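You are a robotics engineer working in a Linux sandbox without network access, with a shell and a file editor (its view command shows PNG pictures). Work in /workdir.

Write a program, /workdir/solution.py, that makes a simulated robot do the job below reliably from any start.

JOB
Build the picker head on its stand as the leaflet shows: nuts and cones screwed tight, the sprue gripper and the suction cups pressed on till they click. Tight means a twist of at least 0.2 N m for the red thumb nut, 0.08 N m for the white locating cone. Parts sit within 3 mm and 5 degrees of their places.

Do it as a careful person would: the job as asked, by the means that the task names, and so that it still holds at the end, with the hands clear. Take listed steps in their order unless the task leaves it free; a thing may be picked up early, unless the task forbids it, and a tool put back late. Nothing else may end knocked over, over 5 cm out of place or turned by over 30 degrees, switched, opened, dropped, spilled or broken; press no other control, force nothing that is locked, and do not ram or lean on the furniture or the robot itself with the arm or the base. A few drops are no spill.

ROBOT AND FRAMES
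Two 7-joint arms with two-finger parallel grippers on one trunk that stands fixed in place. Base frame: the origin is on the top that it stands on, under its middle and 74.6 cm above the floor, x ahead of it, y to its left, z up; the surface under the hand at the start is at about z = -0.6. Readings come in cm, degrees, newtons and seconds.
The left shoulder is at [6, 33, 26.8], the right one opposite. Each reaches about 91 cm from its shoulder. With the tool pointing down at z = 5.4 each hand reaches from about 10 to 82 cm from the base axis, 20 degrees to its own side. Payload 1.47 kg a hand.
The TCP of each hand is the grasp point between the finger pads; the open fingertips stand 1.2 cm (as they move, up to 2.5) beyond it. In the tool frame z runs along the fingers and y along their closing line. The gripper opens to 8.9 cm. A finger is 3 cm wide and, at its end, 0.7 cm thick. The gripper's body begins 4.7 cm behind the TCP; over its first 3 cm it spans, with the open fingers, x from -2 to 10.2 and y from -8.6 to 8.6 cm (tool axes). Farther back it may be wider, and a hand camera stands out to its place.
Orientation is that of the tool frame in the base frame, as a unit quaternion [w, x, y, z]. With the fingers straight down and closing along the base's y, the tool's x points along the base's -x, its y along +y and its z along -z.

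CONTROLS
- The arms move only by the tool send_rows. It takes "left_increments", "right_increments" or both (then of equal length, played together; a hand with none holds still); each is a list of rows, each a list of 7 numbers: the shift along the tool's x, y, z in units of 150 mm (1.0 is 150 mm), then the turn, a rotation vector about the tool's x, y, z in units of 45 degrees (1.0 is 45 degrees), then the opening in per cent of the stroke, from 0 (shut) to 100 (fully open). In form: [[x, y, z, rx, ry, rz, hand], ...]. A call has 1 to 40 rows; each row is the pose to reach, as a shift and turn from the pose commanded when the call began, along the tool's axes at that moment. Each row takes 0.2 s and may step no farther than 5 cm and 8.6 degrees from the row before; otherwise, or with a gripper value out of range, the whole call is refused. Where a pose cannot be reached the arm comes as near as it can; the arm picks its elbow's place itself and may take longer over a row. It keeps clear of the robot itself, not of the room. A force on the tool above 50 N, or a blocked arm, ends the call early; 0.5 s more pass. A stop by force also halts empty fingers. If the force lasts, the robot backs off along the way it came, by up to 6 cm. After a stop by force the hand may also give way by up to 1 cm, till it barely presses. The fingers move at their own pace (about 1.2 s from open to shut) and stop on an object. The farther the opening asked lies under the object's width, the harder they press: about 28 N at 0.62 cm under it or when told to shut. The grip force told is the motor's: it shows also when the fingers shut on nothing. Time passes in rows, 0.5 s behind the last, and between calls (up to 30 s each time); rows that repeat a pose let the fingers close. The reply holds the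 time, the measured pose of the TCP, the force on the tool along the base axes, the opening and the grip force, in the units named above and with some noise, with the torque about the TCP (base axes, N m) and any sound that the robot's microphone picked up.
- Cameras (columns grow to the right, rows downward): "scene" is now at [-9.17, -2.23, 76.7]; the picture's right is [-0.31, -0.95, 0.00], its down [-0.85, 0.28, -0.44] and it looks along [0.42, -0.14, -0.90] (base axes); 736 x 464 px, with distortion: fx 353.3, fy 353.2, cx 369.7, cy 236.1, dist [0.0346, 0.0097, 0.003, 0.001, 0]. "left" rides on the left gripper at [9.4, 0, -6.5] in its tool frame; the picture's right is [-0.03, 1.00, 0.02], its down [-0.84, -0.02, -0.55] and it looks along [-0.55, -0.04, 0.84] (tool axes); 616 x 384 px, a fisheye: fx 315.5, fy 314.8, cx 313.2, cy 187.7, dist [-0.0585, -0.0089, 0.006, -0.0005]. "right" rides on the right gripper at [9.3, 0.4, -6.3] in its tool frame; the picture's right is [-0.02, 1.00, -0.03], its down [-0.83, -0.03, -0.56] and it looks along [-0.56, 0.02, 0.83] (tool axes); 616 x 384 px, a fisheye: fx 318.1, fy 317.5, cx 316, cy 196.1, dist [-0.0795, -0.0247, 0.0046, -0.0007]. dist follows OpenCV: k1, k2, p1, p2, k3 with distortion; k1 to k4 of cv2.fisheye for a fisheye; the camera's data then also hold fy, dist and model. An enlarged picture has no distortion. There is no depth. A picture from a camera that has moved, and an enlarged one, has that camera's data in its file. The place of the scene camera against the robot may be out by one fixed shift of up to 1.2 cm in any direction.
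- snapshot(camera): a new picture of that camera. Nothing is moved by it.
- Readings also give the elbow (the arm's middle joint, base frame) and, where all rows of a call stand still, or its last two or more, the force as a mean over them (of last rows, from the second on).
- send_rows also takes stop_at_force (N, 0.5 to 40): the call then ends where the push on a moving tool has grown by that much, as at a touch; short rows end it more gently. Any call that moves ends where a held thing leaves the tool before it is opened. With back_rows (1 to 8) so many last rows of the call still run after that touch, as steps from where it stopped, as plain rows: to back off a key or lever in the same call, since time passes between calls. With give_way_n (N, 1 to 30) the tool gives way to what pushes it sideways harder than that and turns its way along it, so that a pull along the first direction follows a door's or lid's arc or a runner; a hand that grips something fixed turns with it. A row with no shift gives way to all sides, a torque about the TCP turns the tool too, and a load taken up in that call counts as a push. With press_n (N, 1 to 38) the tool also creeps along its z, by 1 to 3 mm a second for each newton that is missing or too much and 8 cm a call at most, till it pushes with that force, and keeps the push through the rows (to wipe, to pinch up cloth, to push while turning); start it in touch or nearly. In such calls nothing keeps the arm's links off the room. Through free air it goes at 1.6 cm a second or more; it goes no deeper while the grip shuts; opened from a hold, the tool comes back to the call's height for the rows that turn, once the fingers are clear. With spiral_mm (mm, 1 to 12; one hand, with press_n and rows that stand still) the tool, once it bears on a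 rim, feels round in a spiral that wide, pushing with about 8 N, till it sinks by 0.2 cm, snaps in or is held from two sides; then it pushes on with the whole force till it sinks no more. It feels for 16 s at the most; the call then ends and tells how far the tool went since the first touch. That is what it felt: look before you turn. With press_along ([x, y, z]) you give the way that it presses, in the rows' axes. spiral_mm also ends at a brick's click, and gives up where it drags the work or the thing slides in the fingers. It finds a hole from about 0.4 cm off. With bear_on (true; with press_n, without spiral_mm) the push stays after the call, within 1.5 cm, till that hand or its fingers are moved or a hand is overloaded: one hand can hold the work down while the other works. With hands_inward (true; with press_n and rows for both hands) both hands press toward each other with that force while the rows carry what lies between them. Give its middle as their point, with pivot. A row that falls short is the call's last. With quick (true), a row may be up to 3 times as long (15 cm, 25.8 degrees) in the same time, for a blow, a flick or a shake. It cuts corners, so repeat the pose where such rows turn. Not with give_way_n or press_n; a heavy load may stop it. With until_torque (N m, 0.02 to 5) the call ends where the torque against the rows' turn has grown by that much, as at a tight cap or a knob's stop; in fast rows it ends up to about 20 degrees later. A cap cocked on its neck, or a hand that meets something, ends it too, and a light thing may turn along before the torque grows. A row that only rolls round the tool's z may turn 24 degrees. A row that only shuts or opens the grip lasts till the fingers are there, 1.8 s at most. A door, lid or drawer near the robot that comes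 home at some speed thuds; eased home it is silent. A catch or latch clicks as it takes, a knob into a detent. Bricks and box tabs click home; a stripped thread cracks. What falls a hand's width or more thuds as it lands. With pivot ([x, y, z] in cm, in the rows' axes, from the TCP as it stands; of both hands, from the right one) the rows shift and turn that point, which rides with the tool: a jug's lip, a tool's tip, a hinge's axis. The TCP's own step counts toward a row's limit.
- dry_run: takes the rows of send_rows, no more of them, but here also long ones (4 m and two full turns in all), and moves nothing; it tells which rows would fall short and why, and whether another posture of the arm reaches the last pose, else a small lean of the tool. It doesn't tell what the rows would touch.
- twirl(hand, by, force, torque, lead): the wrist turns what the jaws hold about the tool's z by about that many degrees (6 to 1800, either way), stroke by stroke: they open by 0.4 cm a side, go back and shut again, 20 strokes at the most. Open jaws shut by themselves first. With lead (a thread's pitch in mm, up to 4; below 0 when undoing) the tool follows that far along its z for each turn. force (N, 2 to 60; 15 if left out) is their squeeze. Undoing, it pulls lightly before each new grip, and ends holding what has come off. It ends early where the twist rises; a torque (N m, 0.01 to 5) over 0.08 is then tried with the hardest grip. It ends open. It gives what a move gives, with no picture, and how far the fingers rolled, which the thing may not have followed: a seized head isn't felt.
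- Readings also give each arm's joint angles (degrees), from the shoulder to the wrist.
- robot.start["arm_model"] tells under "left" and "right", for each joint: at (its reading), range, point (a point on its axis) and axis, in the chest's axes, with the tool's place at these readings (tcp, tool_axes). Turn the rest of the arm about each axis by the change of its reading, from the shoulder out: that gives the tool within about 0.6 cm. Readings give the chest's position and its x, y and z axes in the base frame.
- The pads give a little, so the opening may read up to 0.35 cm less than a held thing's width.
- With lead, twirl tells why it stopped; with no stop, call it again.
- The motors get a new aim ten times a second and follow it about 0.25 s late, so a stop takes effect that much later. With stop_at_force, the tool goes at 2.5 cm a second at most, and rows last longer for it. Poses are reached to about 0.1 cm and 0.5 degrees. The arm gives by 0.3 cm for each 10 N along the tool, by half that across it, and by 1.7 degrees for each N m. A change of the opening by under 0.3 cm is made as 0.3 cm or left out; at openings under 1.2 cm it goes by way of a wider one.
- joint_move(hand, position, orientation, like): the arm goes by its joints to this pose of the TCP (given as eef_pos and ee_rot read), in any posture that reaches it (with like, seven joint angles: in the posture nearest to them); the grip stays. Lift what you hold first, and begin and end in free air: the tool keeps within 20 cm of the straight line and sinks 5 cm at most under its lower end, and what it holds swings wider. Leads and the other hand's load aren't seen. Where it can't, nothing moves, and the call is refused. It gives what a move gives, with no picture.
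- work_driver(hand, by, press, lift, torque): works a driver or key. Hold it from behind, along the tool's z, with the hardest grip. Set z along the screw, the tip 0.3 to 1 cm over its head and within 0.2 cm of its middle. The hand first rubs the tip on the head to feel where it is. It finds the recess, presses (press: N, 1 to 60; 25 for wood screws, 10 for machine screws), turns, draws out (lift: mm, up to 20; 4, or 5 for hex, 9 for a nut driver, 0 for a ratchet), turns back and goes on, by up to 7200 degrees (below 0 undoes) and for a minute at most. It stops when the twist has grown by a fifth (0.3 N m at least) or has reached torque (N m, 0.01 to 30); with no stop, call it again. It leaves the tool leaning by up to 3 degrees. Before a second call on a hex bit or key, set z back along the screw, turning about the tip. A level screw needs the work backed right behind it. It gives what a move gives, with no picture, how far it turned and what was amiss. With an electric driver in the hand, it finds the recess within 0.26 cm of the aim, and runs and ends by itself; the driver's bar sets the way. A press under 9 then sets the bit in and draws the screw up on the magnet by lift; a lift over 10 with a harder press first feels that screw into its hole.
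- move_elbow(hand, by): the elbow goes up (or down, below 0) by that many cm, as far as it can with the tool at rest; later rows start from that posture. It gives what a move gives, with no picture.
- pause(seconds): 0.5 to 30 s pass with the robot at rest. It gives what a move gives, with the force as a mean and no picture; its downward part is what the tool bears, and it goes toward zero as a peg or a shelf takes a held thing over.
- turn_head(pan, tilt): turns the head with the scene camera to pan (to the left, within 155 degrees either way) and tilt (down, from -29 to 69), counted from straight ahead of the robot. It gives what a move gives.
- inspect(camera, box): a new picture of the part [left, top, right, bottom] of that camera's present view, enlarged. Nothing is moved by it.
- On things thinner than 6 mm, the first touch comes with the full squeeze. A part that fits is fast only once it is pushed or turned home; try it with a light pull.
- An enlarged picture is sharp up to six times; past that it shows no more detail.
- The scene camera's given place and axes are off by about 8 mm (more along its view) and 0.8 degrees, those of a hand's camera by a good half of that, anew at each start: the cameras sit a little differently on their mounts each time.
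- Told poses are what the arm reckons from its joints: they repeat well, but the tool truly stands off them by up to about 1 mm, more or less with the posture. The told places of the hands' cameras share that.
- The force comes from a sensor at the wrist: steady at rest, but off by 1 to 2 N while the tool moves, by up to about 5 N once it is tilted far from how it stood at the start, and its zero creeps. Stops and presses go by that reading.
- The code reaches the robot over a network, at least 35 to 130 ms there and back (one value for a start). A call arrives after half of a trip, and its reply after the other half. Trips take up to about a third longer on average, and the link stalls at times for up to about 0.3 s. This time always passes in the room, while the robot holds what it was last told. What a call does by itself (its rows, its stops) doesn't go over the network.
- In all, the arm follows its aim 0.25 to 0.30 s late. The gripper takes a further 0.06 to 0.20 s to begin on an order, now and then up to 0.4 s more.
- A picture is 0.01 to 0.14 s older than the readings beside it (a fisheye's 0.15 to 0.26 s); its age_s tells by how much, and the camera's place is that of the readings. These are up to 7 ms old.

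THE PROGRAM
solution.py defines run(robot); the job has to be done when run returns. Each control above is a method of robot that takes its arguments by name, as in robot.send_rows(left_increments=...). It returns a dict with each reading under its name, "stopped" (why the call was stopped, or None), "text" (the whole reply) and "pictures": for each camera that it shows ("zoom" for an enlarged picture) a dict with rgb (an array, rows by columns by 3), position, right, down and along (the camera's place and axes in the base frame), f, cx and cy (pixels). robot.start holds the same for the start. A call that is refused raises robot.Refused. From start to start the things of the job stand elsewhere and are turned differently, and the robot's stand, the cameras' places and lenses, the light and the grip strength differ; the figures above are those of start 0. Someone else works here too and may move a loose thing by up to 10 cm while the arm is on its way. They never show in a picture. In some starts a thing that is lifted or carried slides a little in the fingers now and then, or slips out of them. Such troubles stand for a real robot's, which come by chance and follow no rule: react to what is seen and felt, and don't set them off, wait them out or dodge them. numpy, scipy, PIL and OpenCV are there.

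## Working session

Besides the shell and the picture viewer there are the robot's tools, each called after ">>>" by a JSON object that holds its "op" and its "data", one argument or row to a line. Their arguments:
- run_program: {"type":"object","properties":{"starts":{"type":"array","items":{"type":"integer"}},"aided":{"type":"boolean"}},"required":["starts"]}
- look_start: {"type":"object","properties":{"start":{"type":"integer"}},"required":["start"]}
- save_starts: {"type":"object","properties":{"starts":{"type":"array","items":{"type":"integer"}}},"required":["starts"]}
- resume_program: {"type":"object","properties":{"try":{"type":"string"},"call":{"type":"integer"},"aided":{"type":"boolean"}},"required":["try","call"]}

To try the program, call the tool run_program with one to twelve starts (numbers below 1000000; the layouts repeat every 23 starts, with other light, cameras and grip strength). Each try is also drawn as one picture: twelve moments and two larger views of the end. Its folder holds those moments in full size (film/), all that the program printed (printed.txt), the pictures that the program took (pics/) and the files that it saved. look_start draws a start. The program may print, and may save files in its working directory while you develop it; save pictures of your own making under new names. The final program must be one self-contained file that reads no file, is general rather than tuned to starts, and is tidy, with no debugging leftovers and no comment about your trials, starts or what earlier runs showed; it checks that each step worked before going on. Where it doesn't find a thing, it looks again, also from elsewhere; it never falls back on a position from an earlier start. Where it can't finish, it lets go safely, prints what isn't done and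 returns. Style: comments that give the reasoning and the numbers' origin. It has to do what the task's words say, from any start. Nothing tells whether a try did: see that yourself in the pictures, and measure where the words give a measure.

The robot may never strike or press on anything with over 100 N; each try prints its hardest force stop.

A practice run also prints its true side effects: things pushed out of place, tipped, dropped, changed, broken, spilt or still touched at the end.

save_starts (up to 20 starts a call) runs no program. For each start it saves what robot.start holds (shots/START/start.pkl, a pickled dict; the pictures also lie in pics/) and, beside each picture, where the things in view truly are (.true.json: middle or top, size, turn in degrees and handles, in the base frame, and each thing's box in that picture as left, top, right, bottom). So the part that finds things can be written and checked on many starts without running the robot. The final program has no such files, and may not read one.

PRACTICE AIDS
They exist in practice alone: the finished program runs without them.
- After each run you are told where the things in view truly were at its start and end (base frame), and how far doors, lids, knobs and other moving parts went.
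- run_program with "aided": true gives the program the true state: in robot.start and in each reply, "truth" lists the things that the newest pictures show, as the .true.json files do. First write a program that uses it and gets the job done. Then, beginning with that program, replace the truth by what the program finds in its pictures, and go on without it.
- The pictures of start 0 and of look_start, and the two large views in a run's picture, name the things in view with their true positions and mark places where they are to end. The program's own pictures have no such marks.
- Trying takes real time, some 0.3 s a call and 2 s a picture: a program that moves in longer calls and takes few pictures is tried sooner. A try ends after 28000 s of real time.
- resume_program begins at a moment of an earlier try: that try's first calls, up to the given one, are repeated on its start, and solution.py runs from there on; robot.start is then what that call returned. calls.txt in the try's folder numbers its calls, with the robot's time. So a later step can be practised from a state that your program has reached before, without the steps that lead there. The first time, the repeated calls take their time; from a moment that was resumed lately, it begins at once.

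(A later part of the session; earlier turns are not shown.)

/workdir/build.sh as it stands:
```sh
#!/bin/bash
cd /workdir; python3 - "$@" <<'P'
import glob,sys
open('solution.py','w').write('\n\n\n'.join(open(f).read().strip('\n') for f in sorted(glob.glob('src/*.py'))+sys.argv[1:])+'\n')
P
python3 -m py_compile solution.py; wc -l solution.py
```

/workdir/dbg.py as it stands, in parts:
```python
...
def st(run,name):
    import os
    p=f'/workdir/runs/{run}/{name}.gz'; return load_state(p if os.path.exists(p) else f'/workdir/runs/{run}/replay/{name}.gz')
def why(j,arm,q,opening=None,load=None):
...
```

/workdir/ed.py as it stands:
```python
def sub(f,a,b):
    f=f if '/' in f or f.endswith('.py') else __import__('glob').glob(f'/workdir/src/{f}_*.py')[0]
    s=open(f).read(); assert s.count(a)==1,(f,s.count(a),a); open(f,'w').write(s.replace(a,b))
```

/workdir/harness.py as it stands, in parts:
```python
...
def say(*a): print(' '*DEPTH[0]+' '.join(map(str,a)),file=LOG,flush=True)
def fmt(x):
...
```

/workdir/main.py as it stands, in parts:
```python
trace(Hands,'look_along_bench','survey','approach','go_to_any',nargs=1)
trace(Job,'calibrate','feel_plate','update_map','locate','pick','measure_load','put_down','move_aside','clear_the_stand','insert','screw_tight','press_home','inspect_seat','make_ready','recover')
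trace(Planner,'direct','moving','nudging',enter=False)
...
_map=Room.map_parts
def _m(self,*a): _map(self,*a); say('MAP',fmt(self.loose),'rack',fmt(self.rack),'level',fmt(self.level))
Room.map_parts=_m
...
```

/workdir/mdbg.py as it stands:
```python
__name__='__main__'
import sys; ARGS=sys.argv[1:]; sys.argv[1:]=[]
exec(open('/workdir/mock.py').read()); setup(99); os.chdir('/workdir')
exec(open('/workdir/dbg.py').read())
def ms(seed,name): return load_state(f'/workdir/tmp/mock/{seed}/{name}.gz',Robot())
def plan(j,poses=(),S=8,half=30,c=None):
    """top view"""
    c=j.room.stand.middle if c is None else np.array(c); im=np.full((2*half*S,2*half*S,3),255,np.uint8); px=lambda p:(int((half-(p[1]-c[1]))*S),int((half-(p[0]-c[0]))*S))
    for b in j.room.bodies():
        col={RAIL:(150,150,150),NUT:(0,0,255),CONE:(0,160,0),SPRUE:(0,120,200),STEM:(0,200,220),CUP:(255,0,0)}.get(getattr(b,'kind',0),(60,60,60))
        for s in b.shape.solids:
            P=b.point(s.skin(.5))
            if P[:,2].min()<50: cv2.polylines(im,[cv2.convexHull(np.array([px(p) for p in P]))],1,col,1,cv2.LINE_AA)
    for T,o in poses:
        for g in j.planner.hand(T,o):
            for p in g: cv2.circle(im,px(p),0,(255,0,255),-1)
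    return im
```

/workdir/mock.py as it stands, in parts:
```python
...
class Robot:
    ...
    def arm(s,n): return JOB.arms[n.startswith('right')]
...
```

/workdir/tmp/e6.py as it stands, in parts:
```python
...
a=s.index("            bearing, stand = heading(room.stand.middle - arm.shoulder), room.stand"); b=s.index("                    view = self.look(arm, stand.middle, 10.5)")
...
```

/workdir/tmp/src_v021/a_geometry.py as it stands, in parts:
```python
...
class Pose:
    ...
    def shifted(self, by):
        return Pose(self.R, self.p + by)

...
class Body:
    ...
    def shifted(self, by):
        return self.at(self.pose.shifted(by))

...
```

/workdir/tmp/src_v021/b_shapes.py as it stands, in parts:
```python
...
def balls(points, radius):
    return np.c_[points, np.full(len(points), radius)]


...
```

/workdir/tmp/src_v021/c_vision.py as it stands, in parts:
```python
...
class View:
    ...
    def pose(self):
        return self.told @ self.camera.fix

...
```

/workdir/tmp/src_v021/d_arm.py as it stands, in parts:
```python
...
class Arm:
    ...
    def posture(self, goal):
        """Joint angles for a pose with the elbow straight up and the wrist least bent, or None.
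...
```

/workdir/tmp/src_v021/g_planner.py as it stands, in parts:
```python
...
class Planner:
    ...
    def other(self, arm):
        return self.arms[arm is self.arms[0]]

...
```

>>> {"op": "run_program", "data": {
  "starts": [23,25,27,28,29,31,32,33],
  "aided": true
}}

```text
start 23: the program ran to its end; ended at 1938 s after 915 calls; force stops 0; side effects: none; picture: runs/021_start23/film.png
truly, at the start (base frame, cm): aluminium rail middle [12.2, -12.2, 0.4], turned -62.0 degrees; aluminium rail middle [39.9, 1.8, 0.4], turned 99.0 degrees; brass cup stem middle [44.2, -32.7, 1.7], turned 104.0 degrees; brass cup stem middle [25.2, -52.1, 1.7], turned -31.0 degrees; brass cup stem middle [26.0, -38.4, 1.7], turned 128.0 degrees; brass cup stem middle [38.0, -29.2, 1.7], turned 24.0 degrees; red thumb nut middle [25.7, -26.3, 0.2], turned 30.0 degrees; white locating cone middle [37.6, -18.0, 0.4], turned 56.0 degrees; red thumb nut middle [16.0, -46.4, 0.2], turned 168.0 degrees; white locating cone middle [31.0, -2.9, 0.4], turned 62.0 degrees; blue suction cup middle [22.6, 14.0, 0.6], turned 105.0 degrees; blue suction cup middle [31.7, -28.3, 0.6], turned 29.0 degrees; blue suction cup middle [21.8, -8.9, 0.6], turned -5.0 degrees; blue suction cup middle [29.4, -42.8, 0.6], turned -91.0 degrees; sprue gripper middle [37.3, -56.9, 0.4], turned -48.0 degrees; leaflet middle [58.9, -7.8, 13.4], turned -96.0 degrees
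truly, at the end (base frame, cm): aluminium rail middle [32.6, -19.1, 4.8], turned -92.0 degrees; aluminium rail middle [23.0, -18.7, 4.8], turned 87.0 degrees; brass cup stem middle [44.2, -32.7, 1.7], turned 104.0 degrees; brass cup stem middle [25.2, -52.1, 1.7], turned -31.0 degrees; brass cup stem middle [26.0, -38.4, 1.7], turned 128.0 degrees; brass cup stem middle [38.0, -29.2, 1.7], turned 24.0 degrees; red thumb nut middle [32.6, -19.0, 6.6], turned 166.0 degrees; white locating cone middle [27.6, -23.3, 7.1], turned -66.0 degrees; red thumb nut middle [23.0, -18.7, 6.6], turned 71.0 degrees; white locating cone middle [28.0, -14.4, 7.1], turned 134.0 degrees; blue suction cup middle [22.6, 14.0, 0.6], turned 105.0 degrees; blue suction cup middle [31.7, -28.3, 0.6], turned 29.0 degrees; blue suction cup middle [21.8, -8.9, 0.6], turned -5.0 degrees; blue suction cup middle [29.4, -42.8, 0.6], turned -91.0 degrees; sprue gripper middle [44.6, -21.9, 1.3], turned -167.0 degrees; leaflet middle [58.9, -7.8, 13.4], turned -96.0 degrees
Trying again: the locating cone left the fingers.
Trying again: the thumb nut left the fingers.
Trying again: the locating cone left the fingers.
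Trying again: the locating cone left the fingers.
Trying again: the locating cone left the fingers.
Trying again: the sprue gripper left the fingers.
Trying again: the sprue gripper is not where it was.
EXC lution.py", line 2578, in _f
    say('=== FILL',len(self.room.built),fmt(seat),'call',NCALL[0]); dump_state(self,f'{OUT}/f{len(self.room.built)}.gz'); return _fill(self,seat,*a)
                                                                                                                                 ~~~~~^^^^^^^^^^^^^^
  File "solution.py", line 2419, in fill
    arm = self.fetch(seat)
  File "solution.py", line 2391, in fetch
    self.update_map()
    ~~~~~~~~~~~~~~~^^
  File "solution.py", line 2535, in g
    try: r=f(*a,**k)
           ~^^^^^^^^
  File "solution.py", line 2109, in update_map
    for part in unsure:
                ^^^^^^
TypeError: 'NoneType' object is not iterable

start 25: the program ran to its end; ended at 366 s after 161 calls; force stops 0; side effects: none; picture: runs/021_start25/film.png
truly, at the start (base frame, cm): aluminium rail middle [47.3, 27.4, 0.4], turned -140.0 degrees; aluminium rail middle [42.3, 47.9, 0.4], turned 133.0 degrees; brass cup stem middle [20.2, 10.1, 1.9], turned -63.0 degrees; brass cup stem middle [23.1, -29.6, 1.9], turned 74.0 degrees; brass cup stem middle [11.6, 11.9, 1.9], turned 176.0 degrees; brass cup stem middle [-7.7, 7.5, 1.9], turned -104.0 degrees; red thumb nut middle [21.9, 28.1, 0.2], turned -113.0 degrees; white locating cone middle [32.8, 8.5, 0.4], turned 45.0 degrees; red thumb nut middle [30.9, 24.5, 0.2], turned -30.0 degrees; white locating cone middle [20.5, 38.3, 0.4], turned 63.0 degrees; blue suction cup middle [13.4, 0.8, 0.7], turned -146.0 degrees; blue suction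 cup middle [34.1, 21.1, 0.7], turned -60.0 degrees; blue suction cup middle [18.0, 24.4, 0.7], turned 174.0 degrees; blue suction cup middle [21.3, 5.0, 0.7], turned 5.0 degrees; sprue gripper middle [32.4, -22.3, 0.4], turned 170.0 degrees; leaflet middle [53.6, 0.2, 13.1], turned -131.0 degrees
truly, at the end (base frame, cm): aluminium rail middle [47.3, 27.4, 0.4], turned -140.0 degrees; aluminium rail middle [42.3, 47.9, 0.4], turned 133.0 degrees; brass cup stem middle [35.3, 2.7, 1.9], turned 162.0 degrees; brass cup stem middle [23.1, -29.6, 1.9], turned 74.0 degrees; brass cup stem middle [11.6, 11.9, 1.9], turned 176.0 degrees; brass cup stem middle [-7.7, 7.5, 1.9], turned -104.0 degrees; red thumb nut middle [21.9, 28.1, 0.2], turned -113.0 degrees; white locating cone middle [42.2, 12.6, 0.4], turned 120.0 degrees; red thumb nut middle [30.9, 24.5, 0.2], turned -30.0 degrees; white locating cone middle [20.5, 38.3, 0.4], turned 63.0 degrees; blue suction cup middle [13.4, 0.8, 0.7], turned -146.0 degrees; blue suction cup middle [34.1, 21.1, 0.7], turned -60.0 degrees; blue suction cup middle [18.0, 24.4, 0.7], turned 174.0 degrees; blue suction cup middle [28.1, -14.4, 0.6], turned 87.0 degrees; sprue gripper middle [32.4, -22.3, 0.4], turned 170.0 degrees; stem rack middle [15.7, -6.7, 0.9], turned -141.0 degrees
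Trying again: there is no clear way for the left arm.
Trying again: the suction cup left the fingers.
EXC lution.py", line 2578, in _f
    say('=== FILL',len(self.room.built),fmt(seat),'call',NCALL[0]); dump_state(self,f'{OUT}/f{len(self.room.built)}.gz'); return _fill(self,seat,*a)
                                                                                                                                 ~~~~~^^^^^^^^^^^^^^
  File "solution.py", line 2419, in fill
    arm = self.fetch(seat)
  File "solution.py", line 2391, in fetch
    self.update_map()
    ~~~~~~~~~~~~~~~^^
  File "solution.py", line 2535, in g
    try: r=f(*a,**k)
           ~^^^^^^^^
  File "solution.py", line 2109, in update_map
    for part in unsure:
                ^^^^^^
TypeError: 'NoneType' object is not iterable

start 27: the program ran to its end; ended at 2465 s after 1216 calls; force stops 0; side effects: none; picture: runs/021_start27/film.png
truly, at the start (base frame, cm): aluminium rail middle [27.5, -4.0, 0.9], turned 35.0 degrees; aluminium rail middle [21.2, 12.6, 0.9], turned 51.0 degrees; brass cup stem middle [28.0, -21.9, 2.2], turned 94.0 degrees; brass cup stem middle [37.4, -44.6, 2.2], turned -149.0 degrees; brass cup stem middle [15.4, -22.1, 2.2], turned -125.0 degrees; brass cup stem middle [5.0, -42.9, 2.2], turned -94.0 degrees; red thumb nut middle [22.5, -26.0, 0.7], turned 165.0 degrees; white locating cone middle [47.6, 6.7, 0.9], turned 34.0 degrees; red thumb nut middle [29.4, -13.6, 0.7], turned -88.0 degrees; white locating cone middle [5.7, 15.0, 0.9], turned -47.0 degrees; blue suction cup middle [5.8, -21.1, 1.1], turned 84.0 degrees; blue suction cup middle [29.5, 13.7, 1.1], turned -180.0 degrees; blue suction cup middle [23.5, -43.4, 1.1], turned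 -178.0 degrees; blue suction cup middle [28.0, -59.9, 1.1], turned 137.0 degrees; sprue gripper middle [10.8, -42.3, 0.9], turned -168.0 degrees; leaflet middle [52.3, -27.0, 14.1], turned -90.0 degrees
truly, at the end (base frame, cm): aluminium rail middle [24.4, -16.6, 5.0], turned 85.0 degrees; aluminium rail middle [15.5, -15.8, 5.0], turned 85.0 degrees; brass cup stem middle [15.0, -22.6, 5.8], turned 139.0 degrees; brass cup stem middle [23.8, -23.4, 5.8], turned 111.0 degrees; brass cup stem middle [16.1, -9.0, 5.8], turned -58.0 degrees; red thumb nut middle [15.5, -15.8, 6.6], turned -51.0 degrees; white locating cone middle [20.3, -12.2, 7.1], turned -88.0 degrees; red thumb nut middle [24.4, -16.6, 6.6], turned 118.0 degrees; white locating cone middle [19.6, -20.3, 7.1], turned 124.0 degrees; blue suction cup middle [16.1, -9.0, 8.3], turned -65.0 degrees; blue suction cup middle [23.8, -23.4, 8.3], turned 47.0 degrees; blue suction cup middle [15.0, -22.6, 8.3], turned 2.0 degrees; blue suction cup middle [25.0, -9.8, 8.3], turned 136.0 degrees; sprue gripper middle [20.0, -16.2, 6.5], turned -95.0 degrees; stem rack middle [31.7, -36.8, 1.8], turned -103.0 degrees; leaflet middle [52.3, -27.0, 14.1], turned -90.0 degrees
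Trying again: the sprue gripper has swung in the fingers.
Trying again: the sprue gripper needs another grip.
Trying again: the cup stem does not go onto its seat.
Trying again: the suction cup left the fingers.
Trying again: the suction cup needs another grip.
Trying again: there is no clear way for the right arm.
The picker head is built.

start 28: the program ran to its end; ended at 2112 s after 1123 calls; force stops 0; side effects: none; picture: runs/021_start28/film.png
truly, at the start (base frame, cm): aluminium rail middle [41.4, 17.8, 0.5], turned -99.0 degrees; aluminium rail middle [20.3, 17.9, 0.5], turned -75.0 degrees; brass cup stem middle [40.0, -21.9, 2.0], turned -10.0 degrees; brass cup stem middle [48.9, -46.5, 2.0], turned -177.0 degrees; brass cup stem middle [37.1, -17.1, 2.0], turned -79.0 degrees; brass cup stem middle [24.8, -49.4, 2.0], turned -27.0 degrees; red thumb nut middle [32.9, -62.4, 0.3], turned -152.0 degrees; white locating cone middle [38.7, -1.2, 0.5], turned -100.0 degrees; red thumb nut middle [14.1, -24.1, 0.3], turned 126.0 degrees; white locating cone middle [11.7, -16.1, 0.5], turned -14.0 degrees; blue suction cup middle [28.6, -6.9, 0.8], turned 20.0 degrees; blue suction cup middle [22.6, -33.9, 0.8], turned 155.0 degrees; blue suction cup middle [39.0, -10.0, 0.8], turned 55.0 degrees; blue suction cup middle [29.0, -39.4, 0.8], turned -50.0 degrees; sprue gripper middle [16.3, -42.0, 0.5], turned 178.0 degrees; leaflet middle [59.1, -17.3, 12.8], turned -99.0 degrees
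truly, at the end (base frame, cm): aluminium rail middle [32.0, -18.2, 5.2], turned -90.0 degrees; aluminium rail middle [21.7, -18.3, 5.2], turned -90.0 degrees; brass cup stem middle [32.0, -26.2, 6.2], turned -24.0 degrees; brass cup stem middle [31.9, -10.3, 6.2], turned 101.0 degrees; brass cup stem middle [21.7, -26.2, 6.2], turned -19.0 degrees; brass cup stem middle [21.7, -10.4, 6.2], turned 49.0 degrees; red thumb nut middle [32.0, -18.3, 7.1], turned -165.0 degrees; white locating cone middle [26.9, -23.0, 7.7], turned -125.0 degrees; red thumb nut middle [21.7, -18.3, 7.1], turned 120.0 degrees; white locating cone middle [26.8, -13.6, 7.7], turned 128.0 degrees; blue suction cup middle [21.7, -10.4, 9.1], turned -143.0 degrees; blue suction cup middle [21.7, -26.2, 9.1], turned -69.0 degrees; blue suction cup middle [32.0, -26.2, 9.1], turned 176.0 degrees; blue suction cup middle [31.9, -10.3, 9.1], turned -140.0 degrees; sprue gripper middle [26.8, -18.3, 6.9], turned -90.0 degrees; leaflet middle [59.1, -17.3, 12.8], turned -99.0 degrees
Trying again: the locating cone left the fingers.
Trying again: the sprue gripper needs another grip.
Trying again: the sprue gripper left the fingers.
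The picker head is built.

start 29: the program ran to its end; ended at 1744 s after 754 calls; force stops 0; side effects: none; picture: runs/021_start29/film.png
truly, at the start (base frame, cm): aluminium rail middle [17.2, 21.5, 0.5], turned -26.0 degrees; aluminium rail middle [36.0, 18.9, 0.5], turned -97.0 degrees; brass cup stem middle [30.0, -21.9, 1.8], turned -8.0 degrees; brass cup stem middle [11.4, -0.5, 1.8], turned 18.0 degrees; brass cup stem middle [40.5, -12.9, 1.8], turned 128.0 degrees; brass cup stem middle [24.6, -33.1, 1.8], turned 5.0 degrees; red thumb nut middle [8.0, -22.3, 0.3], turned 96.0 degrees; white locating cone middle [28.8, -16.5, 0.5], turned -72.0 degrees; red thumb nut middle [31.5, -12.7, 0.3], turned -3.0 degrees; white locating cone middle [13.5, -7.1, 0.5], turned -22.0 degrees; blue suction cup middle [47.3, -44.0, 0.8], turned 100.0 degrees; blue suction cup middle [39.1, -1.8, 0.8], turned 138.0 degrees; blue suction cup middle [2.0, 20.7, 0.8], turned -9.0 degrees; blue suction cup middle [21.3, -15.6, 0.8], turned 23.0 degrees; sprue gripper middle [17.0, -24.1, 0.5], turned -70.0 degrees; leaflet middle [53.7, -1.4, 13.8], turned -81.0 degrees
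truly, at the end (base frame, cm): aluminium rail middle [27.8, -6.7, 4.8], turned -84.0 degrees; aluminium rail middle [18.6, -7.7, 4.8], turned -84.0 degrees; brass cup stem middle [30.0, -21.9, 1.8], turned -8.0 degrees; brass cup stem middle [11.4, -0.5, 1.8], turned 18.0 degrees; brass cup stem middle [40.5, -12.9, 1.8], turned 128.0 degrees; brass cup stem middle [24.6, -33.1, 1.8], turned 5.0 degrees; red thumb nut middle [18.6, -7.7, 6.5], turned -112.0 degrees; white locating cone middle [22.8, -3.0, 7.0], turned 76.0 degrees; red thumb nut middle [27.8, -6.7, 6.5], turned -46.0 degrees; white locating cone middle [23.6, -11.4, 7.0], turned 67.0 degrees; blue suction cup middle [47.3, -44.0, 0.8], turned 100.0 degrees; blue suction cup middle [39.1, -1.8, 0.8], turned 138.0 degrees; blue suction cup middle [2.0, 20.7, 0.8], turned -9.0 degrees; blue suction cup middle [35.1, 4.9, 0.8], turned -67.0 degrees; sprue gripper middle [17.0, -24.1, 0.5], turned -70.0 degrees; stem rack middle [35.8, -27.3, 0.9], turned -110.0 degrees
Trying again: the locating cone left the fingers.
Trying again: the locating cone left the fingers.
Trying again: the locating cone left the fingers.
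Trying again: the left arm would come too near itself.
Trying again: the left arm would come too near itself.
Trying again: the left arm would come too near itself.
Trying again: the left arm would come too near itself.
Trying again: the left arm would come too near itself.
Trying again: the left arm would come too near itself.
Trying again: the left arm would come too near itself.
Trying again: the left arm would come too near itself.
Trying again: the left arm would come too near itself.
Trying again: the left arm would come too near itself.
Trying again: the left arm would come too near itself.
Trying again: the left arm would come too near itself.
Trying again: the left arm would come too near itself.
Trying again: the left arm would come too near itself.
Trying again: the left arm would come too near itself.
Trying again: the left arm would come too near itself.
Trying again: the left arm would come too near itself.
Trying again: the left arm would come too near itself.
Trying again: the left arm would come too near itself.
Trying again: the left arm would come too near itself.
Giving up: no sprue gripper could be mounted. Not mounted: sprue gripper, cup stem, cup stem, cup stem, cup stem, suction cup, suction cup, suction cup, suction cup.

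start 31: the program ran to its end; ended at 1654 s after 730 calls; force stops 0; side effects: none; picture: runs/021_start31/film.png
truly, at the start (base frame, cm): aluminium rail middle [30.9, 1.8, 0.7], turned 47.0 degrees; aluminium rail middle [37.2, 19.7, 0.7], turned -56.0 degrees; brass cup stem middle [37.3, -12.4, 2.1], turned 31.0 degrees; brass cup stem middle [22.6, -49.3, 2.1], turned 54.0 degrees; brass cup stem middle [40.1, -33.3, 2.1], turned -81.0 degrees; brass cup stem middle [26.0, -57.3, 2.1], turned 54.0 degrees; red thumb nut middle [13.2, -22.7, 0.5], turned -156.0 degrees; white locating cone middle [35.1, -17.7, 0.7], turned -52.0 degrees; red thumb nut middle [24.3, -13.0, 0.5], turned -147.0 degrees; white locating cone middle [12.0, -13.0, 0.7], turned -152.0 degrees; blue suction cup middle [16.5, -30.0, 1.0], turned 65.0 degrees; blue suction cup middle [19.7, 14.5, 1.0], turned -81.0 degrees; blue suction cup middle [30.1, -31.7, 1.0], turned 114.0 degrees; blue suction cup middle [4.0, -48.7, 1.0], turned 166.0 degrees; sprue gripper middle [26.7, -41.9, 0.7], turned 173.0 degrees; leaflet middle [55.2, -12.7, 12.7], turned -87.0 degrees
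truly, at the end (base frame, cm): aluminium rail middle [28.7, -21.3, 5.3], turned 86.0 degrees; aluminium rail middle [18.8, -20.5, 5.3], turned -95.0 degrees; brass cup stem middle [37.3, -12.4, 2.1], turned 31.0 degrees; brass cup stem middle [22.6, -49.3, 2.1], turned 54.0 degrees; brass cup stem middle [40.1, -33.3, 2.1], turned -81.0 degrees; brass cup stem middle [26.0, -57.3, 2.1], turned 54.0 degrees; red thumb nut middle [18.7, -20.5, 7.2], turned -162.0 degrees; white locating cone middle [23.4, -25.5, 7.7], turned -142.0 degrees; red thumb nut middle [28.7, -21.3, 7.2], turned -98.0 degrees; white locating cone middle [24.1, -16.4, 7.7], turned -141.0 degrees; blue suction cup middle [33.3, -6.3, 1.0], turned -85.0 degrees; blue suction cup middle [19.7, 14.5, 1.0], turned -81.0 degrees; blue suction cup middle [30.1, -31.7, 1.0], turned 114.0 degrees; blue suction cup middle [4.0, -48.7, 1.0], turned 166.0 degrees; sprue gripper middle [23.8, -22.1, 7.2], turned 169.0 degrees; leaflet middle [55.2, -12.7, 12.7], turned -87.0 degrees
Trying again: the left arm would come too near itself.
Trying again: the right arm would come too near itself.
Trying again: the sprue gripper left the fingers.
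Trying again: the sprue gripper left the fingers.
EXC lution.py", line 2578, in _f
    say('=== FILL',len(self.room.built),fmt(seat),'call',NCALL[0]); dump_state(self,f'{OUT}/f{len(self.room.built)}.gz'); return _fill(self,seat,*a)
                                                                                                                                 ~~~~~^^^^^^^^^^^^^^
  File "solution.py", line 2419, in fill
    arm = self.fetch(seat)
  File "solution.py", line 2391, in fetch
    self.update_map()
    ~~~~~~~~~~~~~~~^^
  File "solution.py", line 2535, in g
    try: r=f(*a,**k)
           ~^^^^^^^^
  File "solution.py", line 2109, in update_map
    for part in unsure:
                ^^^^^^
TypeError: 'NoneType' object is not iterable

start 32: the program ran to its end; ended at 2783 s after 1529 calls; force stops 0; side effects: none; picture: runs/021_start32/film.png
truly, at the start (base frame, cm): aluminium rail middle [37.4, -7.0, 0.4], turned -70.0 degrees; aluminium rail middle [36.7, 19.0, 0.4], turned -101.0 degrees; brass cup stem middle [6.0, -54.9, 1.8], turned 142.0 degrees; brass cup stem middle [17.3, -50.6, 1.8], turned -132.0 degrees; brass cup stem middle [24.6, -36.2, 1.8], turned -85.0 degrees; brass cup stem middle [25.4, -50.2, 1.8], turned -81.0 degrees; red thumb nut middle [41.3, -29.1, 0.2], turned 61.0 degrees; white locating cone middle [10.0, -21.5, 0.4], turned 99.0 degrees; red thumb nut middle [16.7, -37.5, 0.2], turned 138.0 degrees; white locating cone middle [32.6, -28.4, 0.4], turned -107.0 degrees; blue suction cup middle [23.3, -42.9, 0.7], turned -4.0 degrees; blue suction cup middle [9.8, 14.4, 0.7], turned -73.0 degrees; blue suction cup middle [47.4, -46.0, 0.7], turned 5.0 degrees; blue suction cup middle [15.9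, -31.5, 0.7], turned -116.0 degrees; sprue gripper middle [6.9, 7.2, 0.4], turned 83.0 degrees; leaflet middle [56.7, -16.2, 13.6], turned -92.0 degrees
truly, at the end (base frame, cm): aluminium rail middle [29.0, -20.9, 4.9], turned -91.0 degrees; aluminium rail middle [19.2, -20.6, 4.9], turned -91.0 degrees; brass cup stem middle [19.3, -13.1, 5.9], turned -88.0 degrees; brass cup stem middle [19.0, -28.2, 5.9], turned -153.0 degrees; brass cup stem middle [28.9, -28.4, 5.9], turned 141.0 degrees; brass cup stem middle [29.3, -13.3, 5.9], turned -45.0 degrees; red thumb nut middle [29.0, -20.9, 6.8], turned -172.0 degrees; white locating cone middle [24.2, -16.2, 7.3], turned -169.0 degrees; red thumb nut middle [19.2, -20.6, 6.8], turned 130.0 degrees; white locating cone middle [24.0, -25.2, 7.3], turned 81.0 degrees; blue suction cup middle [19.0, -28.2, 8.7], turned 115.0 degrees; blue suction cup middle [29.3, -13.3, 8.7], turned 63.0 degrees; blue suction cup middle [19.3, -13.1, 8.7], turned 85.0 degrees; blue suction cup middle [28.9, -28.4, 8.7], turned -42.0 degrees; sprue gripper middle [24.1, -20.7, 6.6], turned 89.0 degrees; leaflet middle [56.7, -16.2, 13.6], turned -92.0 degrees
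Trying again: the thumb nut left the fingers.
Trying again: the sprue gripper left the fingers.
Trying again: the sprue gripper needs another grip.
Trying again: the sprue gripper needs another grip.
Trying again: the sprue gripper needs another grip.
Trying again: the sprue gripper needs another grip.
Trying again: the sprue gripper left the fingers.
Trying again: the sprue gripper has swung in the fingers.
Trying again: the sprue gripper left the fingers.
Trying again: the cup stem left the fingers.
Trying again: the cup stem left the fingers.
Trying again: the cup stem left the fingers.
Trying again: the suction cup needs another grip.
The picker head is built.

start 33: the program ran to its end; ended at 2231 s after 1138 calls; force stops 0; side effects: none; picture: runs/021_start33/film.png
truly, at the start (base frame, cm): aluminium rail middle [32.0, -0.8, 0.7], turned -49.0 degrees; aluminium rail middle [10.7, 4.2, 0.7], turned 111.0 degrees; brass cup stem middle [38.4, -19.2, 2.1], turned 73.0 degrees; brass cup stem middle [30.0, -55.7, 2.1], turned -14.0 degrees; brass cup stem middle [46.0, -31.2, 2.1], turned -156.0 degrees; brass cup stem middle [30.4, -33.7, 2.1], turned 118.0 degrees; red thumb nut middle [6.0, 22.8, 0.5], turned 37.0 degrees; white locating cone middle [41.8, 20.4, 0.7], turned -166.0 degrees; red thumb nut middle [22.4, -20.5, 0.5], turned 174.0 degrees; white locating cone middle [22.2, 16.2, 0.7], turned -168.0 degrees; blue suction cup middle [31.8, -17.1, 1.0], turned -45.0 degrees; blue suction cup middle [47.5, -35.9, 1.0], turned -126.0 degrees; blue suction cup middle [22.8, -45.1, 1.0], turned 147.0 degrees; blue suction cup middle [18.8, -24.3, 1.0], turned 3.0 degrees; sprue gripper middle [14.1, -14.2, 0.7], turned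 -95.0 degrees; stem rack middle [37.5, -37.0, 1.1], turned -81.0 degrees
truly, at the end (base frame, cm): aluminium rail middle [27.8, -10.4, 5.1], turned -84.0 degrees; aluminium rail middle [18.2, -11.3, 5.1], turned 96.0 degrees; brass cup stem middle [28.5, -17.8, 6.1], turned 46.0 degrees; brass cup stem middle [17.5, -3.9, 6.1], turned -103.0 degrees; brass cup stem middle [27.1, -3.1, 6.1], turned -151.0 degrees; brass cup stem middle [18.9, -18.7, 6.1], turned -76.0 degrees; red thumb nut middle [18.3, -11.3, 6.9], turned -151.0 degrees; white locating cone middle [22.6, -6.5, 7.4], turned -8.0 degrees; red thumb nut middle [27.8, -10.4, 6.9], turned 150.0 degrees; white locating cone middle [23.5, -15.3, 7.4], turned 64.0 degrees; blue suction cup middle [27.1, -3.1, 8.8], turned 91.0 degrees; blue suction cup middle [28.5, -17.8, 8.8], turned -127.0 degrees; blue suction cup middle [17.5, -3.9, 8.8], turned 134.0 degrees; blue suction cup middle [18.9, -18.7, 8.8], turned 153.0 degrees; sprue gripper middle [23.0, -10.9, 6.7], turned 96.0 degrees; leaflet middle [54.0, -2.7, 12.6], turned -87.0 degrees
Trying again: the locating cone left the fingers.
Trying again: the sprue gripper left the fingers.
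Trying again: the cup stem left the fingers.
The picker head is built.
```

```bash
cd /workdir && PYTHONPATH=. python3 - <<'E'
from ed import sub
sub('main.py',"def _m(self,*a): _map(self,*a); say('MAP',fmt(self.loose),'rack',fmt(self.rack),'level',fmt(self.level))","def _m(self,*a): r=_map(self,*a); say('MAP',fmt(self.loose),'rack',fmt(self.rack),'level',fmt(self.level),'unsure',fmt(r)); return r")
sub('main.py',"'make_ready','recover')","'make_ready','recover','seek_near','nudge')")
E
python3 lg.py 021_start29 | cut -c1-150 | head -12; grep -n "fall short" runs/021_start29/log.txt | head -3 | cut -c1-600; awk '/FILL 6/{f=1} f' runs/021_start29/log.txt | grep "moving\|approach L" | head -30 | cut -c1-200;  grep -h -B8 "fall short" runs/021_start31/log.txt | grep "approach\|fall short" | cut -c1-400
```

```text
## 021_start29
134 . 134 229.3 rows L 4 [28.82 -16.10 5.37] F [0.2 0.0 0.2] w 0.84 0.1 STOP: the held thing left the tool
138 ! pick TROUBLE the locating cone left the fingers
197 TROUBLE FORCED DROP locating cone [15.10 6.80 6.09]
203 ! put_down TROUBLE the locating cone left the fingers
532 TROUBLE FORCED DROP locating cone [27.00 -4.99 5.69]
538 ! approach TROUBLE the locating cone left the fingers
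703 ! approach TROUBLE the left arm would come too near itself
706 ! approach TROUBLE the left arm would come too near itself
708 ! approach TROUBLE the left arm would come too near itself
710 ! approach TROUBLE the left arm would come too near itself
712 ! approach TROUBLE the left arm would come too near itself
1237:    . 703 dry_run L 3 ["left hand would fall short: row 2, 3 (row 2: the arm would meet the robot's body; short by 0.6 cm and 0.0 degrees; no clear posture reaches the last pose from here; it does with the tool turned by [-13.0, 6.0, 4.0] degrees about the base axes)"]
1252:    . 706 dry_run L 3 ["left hand would fall short: row 3 (row 3: the arm would meet the robot's body; short by 2.5 cm and 0.0 degrees; no clear posture reaches the last pose from here; it does with the tool turned by [-14.0, -5.0, 0.0] degrees about the base axes)"]
1265:    . 708 dry_run L 3 ["left hand would fall short: row 3 (row 3: the arm would meet the robot's body; short by 2.6 cm and 0.0 degrees; no clear posture reaches the last pose from here; it does with the tool turned by [-14.0, -5.0, 0.0] degrees about the base axes)"]
  < moving gripper@[17.05 -23.99 0.50]/90 = (L[16.95 -23.74 2.70]y110p-24o3.1c3.9 G(107,-24,0.23813396687279464))
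   > approach L[16.95 -23.74 2.70]y110p-24o3.1c3.9
  < moving gripper@[17.05 -23.99 0.50]/90 = (L[16.90 -23.59 3.00]y110p-23o3.1c8.7 G(73,-23,0.09461960011484694))
   > approach L[16.90 -23.59 3.00]y110p-23o3.1c8.7
  < moving gripper@[17.05 -23.99 0.50]/90 = (L[16.95 -23.73 3.04]y110p-24o3.1c14.5 G(113,-24,-0.06657808213560035))
   > approach L[16.95 -23.73 3.04]y110p-24o3.1c14.5
  < moving gripper@[17.05 -23.99 0.50]/90 = (L[16.98 -23.79 2.79]y110p-22o3.1c18.1 G(85,-22,0.07199289378763862))
   > approach L[16.98 -23.79 2.79]y110p-22o3.1c18.1
  < moving gripper@[17.05 -23.99 0.50]/90 = (L[16.82 -23.37 3.09]y110p-25o3.9c24.9 G(145,-25,0.3107896313098739))
   > approach L[16.82 -23.37 3.09]y110p-25o3.9c24.9
  < moving gripper@[17.05 -23.99 0.50]/90 = (L[17.06 -24.04 3.04]y110p-22o3.1c29.4 G(130,-22,-0.4463150344812813))
   > approach L[17.06 -24.04 3.04]y110p-22o3.1c29.4
  < moving gripper@[17.05 -23.99 0.50]/90 = (L[16.91 -23.62 2.97]y110p-24o3.1c34.1 G(104,-24,0.11817441883528179))
   > approach L[16.91 -23.62 2.97]y110p-24o3.1c34.1
  < moving gripper@[17.05 -23.99 0.50]/90 = (L[16.95 -23.73 2.74]y110p-24o3.9c39.3 G(92,-24,0.2178309902878648))
   > approach L[16.95 -23.73 2.74]y110p-24o3.9c39.3
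  < moving gripper@[17.05 -23.99 0.50]/90 = (L[17.28 -24.64 3.10]y110p-22o3.1c47.4 G(140,-22,-1.1460548263425585))
   > approach L[17.28 -24.64 3.10]y110p-22o3.1c47.4
  < moving gripper@[17.05 -23.99 0.50]/90 = (L[17.08 -24.07 2.92]y110p-22o3.1c48.9 G(98,-22,-0.34955038054841336))
   > approach L[17.08 -24.07 2.92]y110p-22o3.1c48.9
  < moving gripper@[17.05 -23.99 0.50]/90 = (L[16.98 -23.80 2.72]y110p-23o3.1c53.6 G(109,-23,0.15370373284457872))
   > approach L[16.98 -23.80 2.72]y110p-23o3.1c53.6
  < moving gripper@[17.05 -23.99 0.50]/90 = (L[16.85 -23.46 2.86]y110p-25o3.9c59.2 G(150,-25,0.4169301988447889))
   > approach L[16.85 -23.46 2.86]y110p-25o3.9c59.2
  < moving gripper@[17.05 -23.99 0.50]/90 = (L[16.87 -23.51 3.20]y110p-23o3.1c64.9 G(90,-23,0.012223507688622348))
   > approach L[16.87 -23.51 3.20]y110p-23o3.1c64.9
  < moving gripper@[17.05 -23.99 0.50]/90 = (L[17.12 -24.19 3.14]y110p-22o3.1c70.8 G(76,-22,-0.7015108463568325))
   > approach L[17.12 -24.19 3.14]y110p-22o3.1c70.8
  < moving gripper@[17.05 -23.99 0.50]/90 = (L[16.91 -23.61 2.91]y110p-23o3.1c73.4 G(67,-23,0.15771748716502065))
   > approach L[16.91 -23.61 2.91]y110p-23o3.1c73.4
    > approach L[16.61 -30.03 2.80]y-135p-15o4.1c3.8
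     . 112 dry_run L 3 ["left hand would fall short: row 1, 2, 3 (row 1: the arm would meet the robot's body; short by 2.2 cm and 0.0 degrees; another posture of the arm reaches the last pose)"]
     . 122 243.4 rows R 8 [17.60 -30.91 10.27] F [0.6, -0.2, -1.7] w 3.33 0.0 ["right hand out of reach, approached as far as the arm can: row 8 (row 8: the arm would meet the robot's body; short by 0.8 cm and 2.0 degrees)"]
     . 123 dry_run R 3 ["right hand would fall short: row 1, 2, 3 (row 1: the arm would meet the robot's body; short by 2.3 cm and 0.0 degrees; another posture of the arm reaches the last pose)"]
```

```bash
cd /workdir && ./build.sh >/dev/null; cat > tmp/u1.py <<'E'
exec(open('/workdir/mdbg.py').read())
ims=[]
for run,n in (('021_start29','t703'),('021_start29','t706'),('021_start29','t712'),('021_start31','t112'),('021_start31','t123')):
    j=st(run,n); reach=j.args[0]; arm=reach.arm; pl=j.planner; o=pl.other(arm)
    print(n,fmt(reach),fmt(reach.back),fmt(arm.joints),'other',fmt(o.pose),fmt(o.joints))
    for s in (1,.6,.3,0):
        q=arm.posture(reach.pose.shifted(s*reach.back)); print('  ',s,fmt(q),why(j,arm,q,reach.opening))
    if n in('t706','t112'):
        im=plan(j,[(reach.pose,reach.opening)],S=8,half=35,c=(15,-15,0)); px=lambda p:(int((35-(p[1]+15))*8),int((35-(p[0]-15))*8))
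        for a,qq,c in((arm,q,(0,150,0)),(o,o.joints,(200,0,0))):
            for b in np.vstack(a.balls(qq)): cv2.circle(im,px(b),int(b[3]*8),c,1)
        ims.append(im)
cv2.imwrite('tmp/u1.png',np.hstack(ims))
E
python3 tmp/u1.py
```

```text
t703 L[16.95 -23.74 2.70]y110p-24o3.1c3.9 [0.00 0.00 7.00] [77 51 2 62 2 91 8] other [34.25 -4.76 40.06]y-135p0 [47 -14 -1 103 -0 91 0]
   1 [78 50 0 62 3 91 7] []
   0.6 [78 52 0 64 3 87 7] ['palm-other:1.4']
   0.3 [78 54 0 65 3 85 7] ['fing-gripper@[17.05 -23.99 0.50]/90:0.4', 'palm-other:1.5']
   0 [78 55 0 65 3 83 7] ['fing-gripper@[17.05 -23.99 0.50]/90:0.2', 'fing-floor:0.1', 'palm-stem@[24.58 -33.04 1.81]/0:1.5', 'palm-other:1.4', 'wrist-other:1.1']
t706 L[16.90 -23.59 3.00]y110p-23o3.1c8.7 [0.00 0.00 7.00] [77 49 2 64 2 90 8] other [34.25 -4.75 40.06]y-135p0 [47 -14 -1 103 -0 91 0]
   1 [78 49 0 64 3 89 7] []
   0.6 [78 51 0 66 3 86 7] ['palm-other:1.4']
   0.3 [78 52 0 67 3 84 7] ['fing-gripper@[17.05 -23.99 0.50]/90:0.7']
   0 [78 54 0 67 3 81 7] ['fing-gripper@[17.05 -23.99 0.50]/90:0.2', 'fing-floor:0.4', 'palm-other:1.4', 'wrist-other:1.3']
t712 L[16.82 -23.37 3.09]y110p-25o3.9c24.9 [0.00 0.00 7.00] [77 49 2 64 2 90 8] other [34.25 -4.75 40.06]y-135p0 [47 -14 -1 103 -0 91 0]
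   1 [78 51 0 61 3 93 7] ['palm-other:1.2']
   0.6 [78 52 0 63 3 89 7] ['palm-other:1.0']
   0.3 [78 54 0 64 3 87 7] ['fing-gripper@[17.05 -23.99 0.50]/90:1.0', 'palm-other:1.2']
   0 [78 56 0 64 3 85 7] ['fing-gripper@[17.05 -23.99 0.50]/90:0.6', 'fing-floor:0.6', 'palm-stem@[24.58 -33.04 1.81]/0:1.4', 'palm-other:1.0', 'wrist-other:1.1']
t112 L[16.61 -30.03 2.80]y-135p-15o4.1c3.8 [0.00 0.00 7.00] [75 35 2 92 16 46 110] other [-32.55 -43.33 39.98]y15p0 [-159 -14 -5 103 -1 91 1]
   1 [77 35 0 92 18 46 110] []
   0.6 [77 38 0 93 19 43 109] []
   0.3 [77 40 0 93 20 40 108] ['fing-body@[23.77 -20.97 4.35]y85.9k1.044:1.2', 'fing-cup@[16.57 -30.07 1.02]/0:0.6', 'palm-body@[23.77 -20.97 4.35]y85.9k1.044:1.4']
   0 [78 42 0 93 21 38 107] ['fing-body@[23.77 -20.97 4.35]y85.9k1.044:0.8', 'fing-body@[23.77 -20.97 4.35]y85.9k1.044:0.9', 'fing-cup@[16.57 -30.07 1.02]/0:0.6', 'fing-body@[6.00 -33.00 0.00]y0.0k1.000:0.3', 'fing-floor:0.2', 'palm-body@[23.77 -20.97 4.35]y85.9k1.044:0.4', 'palm-body@[23.77 -20.97 4.35]y85.9k1.044:0.9']
t123 R[17.14 -30.40 2.91]y150p-27o3.3c6.6 [0.00 0.00 7.00] [-20 -45 13 174 18 78 10] other [16.45 71.64 39.95]y-105p0 [-77 -14 2 103 0 91 -0]
   1 [-7 -45 -0 175 10 76 18] []
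   0.6 [-7 -39 -0 177 11 67 17] ['fing-body@[23.77 -20.97 4.35]y85.9k1.044:1.3']
   0.3 [-6 -33 -0 178 12 60 15] ['fing-body@[23.77 -20.97 4.35]y85.9k1.044:0.7', 'fing-body@[23.77 -20.97 4.35]y85.9k1.044:1.0', 'fing-cup@[16.57 -30.07 1.02]/0:0.2']
   0 [-5 -25 -0 179 14 52 14] ['fing-body@[23.77 -20.97 4.35]y85.9k1.044:0.9', 'fing-body@[23.77 -20.97 4.35]y85.9k1.044:0.7', 'fing-cup@[16.57 -30.07 1.02]/0:0.2', 'fing-body@[6.00 -33.00 0.00]y0.0k1.000:0.9', 'fing-floor:0.1', 'palm-body@[23.77 -20.97 4.35]y85.9k1.044:0.0', 'palm-body@[23.77 -20.97 4.35]y85.9k1.044:1.3', 'palm-cup@[16.57 -30.07 1.02]/0:1.5']
```

View /workdir/tmp/u1.png

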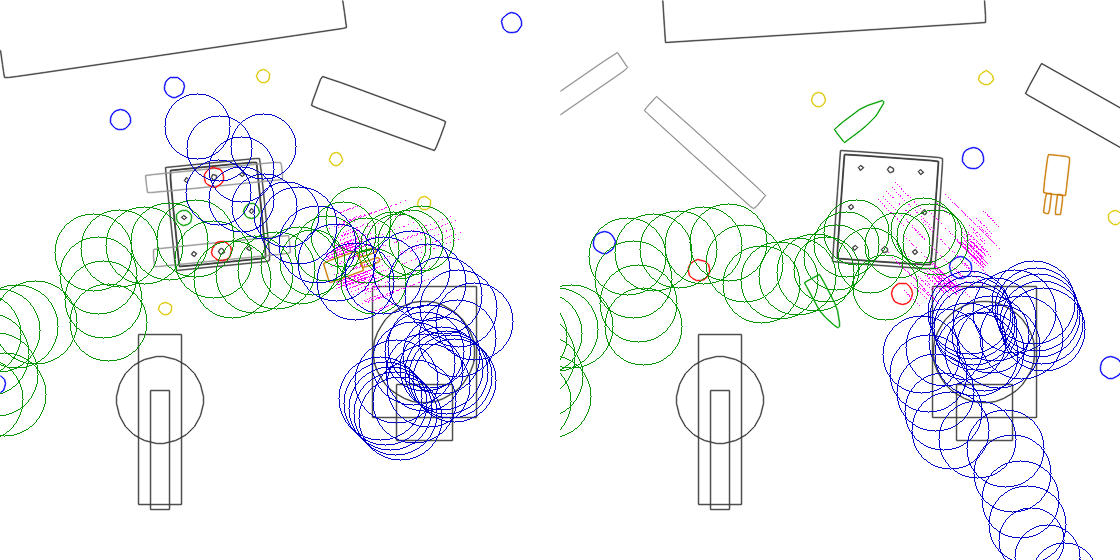

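```bash
cd /workdir && sed -n 1,40p replay.py | cut -c1-200; grep -n "def offline" -A8 dev.py
```

```text
"""python3 -i replay.py RUN [stop_call]: replays the recorded replies through the present sources (log in tmp/replay/log.txt)."""
import os,sys,glob
exec(open('/workdir/dev.py').read())
RUN=glob.glob(f'/workdir/runs/{sys.argv[1]}*')[-1] if '_' not in sys.argv[1] else '/workdir/runs/'+sys.argv[1]
def records(run):
    f=open(run+'/rec.pkl','rb')
    while True:
        try: yield pickle.load(f)
        except EOFError: return
def decode(r): return {**r,'pictures':{k:{**p,'rgb':cv2.imdecode(p['rgb'],-1)} for k,p in r['pictures'].items()}}
class Done(BaseException): pass
class Replayer:
    class Refused(Exception): pass
    def __init__(s,run,stop):
        s.it=records(run); s.start=decode(next(s.it)[2]); s.n=0; s.stop=stop
    def __getattr__(s,name):
        def f(**a):
            if s.n>=s.stop: raise Done('stop')
            c,b,r=next(s.it,(None,)*3)
            if c!=name or a.get('hand')!=b.get('hand') or a.get('camera')!=b.get('camera'): raise Done(f'diverged at {s.n+1}: {name} vs {c}')
            if isinstance(r,str): raise s.Refused(r)
            s.n+=1; return decode(r)
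        return f
def include(f):
    os.makedirs(RUN+'/replay',exist_ok=True); os.chdir(RUN+'/replay'); exec(compile(open(f'/workdir/{f}.py').read(),f'/workdir/{f}.py','exec'),globals()); os.chdir('/workdir')
include('harness'); REC=open('/dev/null','wb')
def record(*a): pass
def replay(stop=1e9):
    global FR
    include('main')
    try: _run(Replayer(RUN,stop))
    except Done as e:
        print(e); FR={}; tb=e.__traceback__
        while tb: FR[tb.tb_frame.f_code.co_name]=tb.tb_frame.f_locals; tb=tb.tb_next
def fits(run,src=None):
    """The single-view fits of a run: dicts with view, body, who, n, share."""
    P={};n=-1;rd={}
    for c,a,r in records(run):
        if isinstance(r,str): continue
        n+=1; rd={**rd,**r}
26:def offline(start):
27-    class Rb: pass
28-    Rb.start=pickle.load(open(f'/workdir/shots/{start}/start.pkl','rb'))
29-    link=Link(Rb); return dict(left=Arm(link,'left'),right=Arm(link,'right'))
30-def mkview(p,A,cams):
31-    own=[Body(finger_shape(p['w']),Pose(*p['tool']))] if 'tool' in p else []
32-    B=[]
33-    for h,a in A.items():
34-        q=np.array(p['joints'][h]); g=a.balls(q); B+=g[:2]
```

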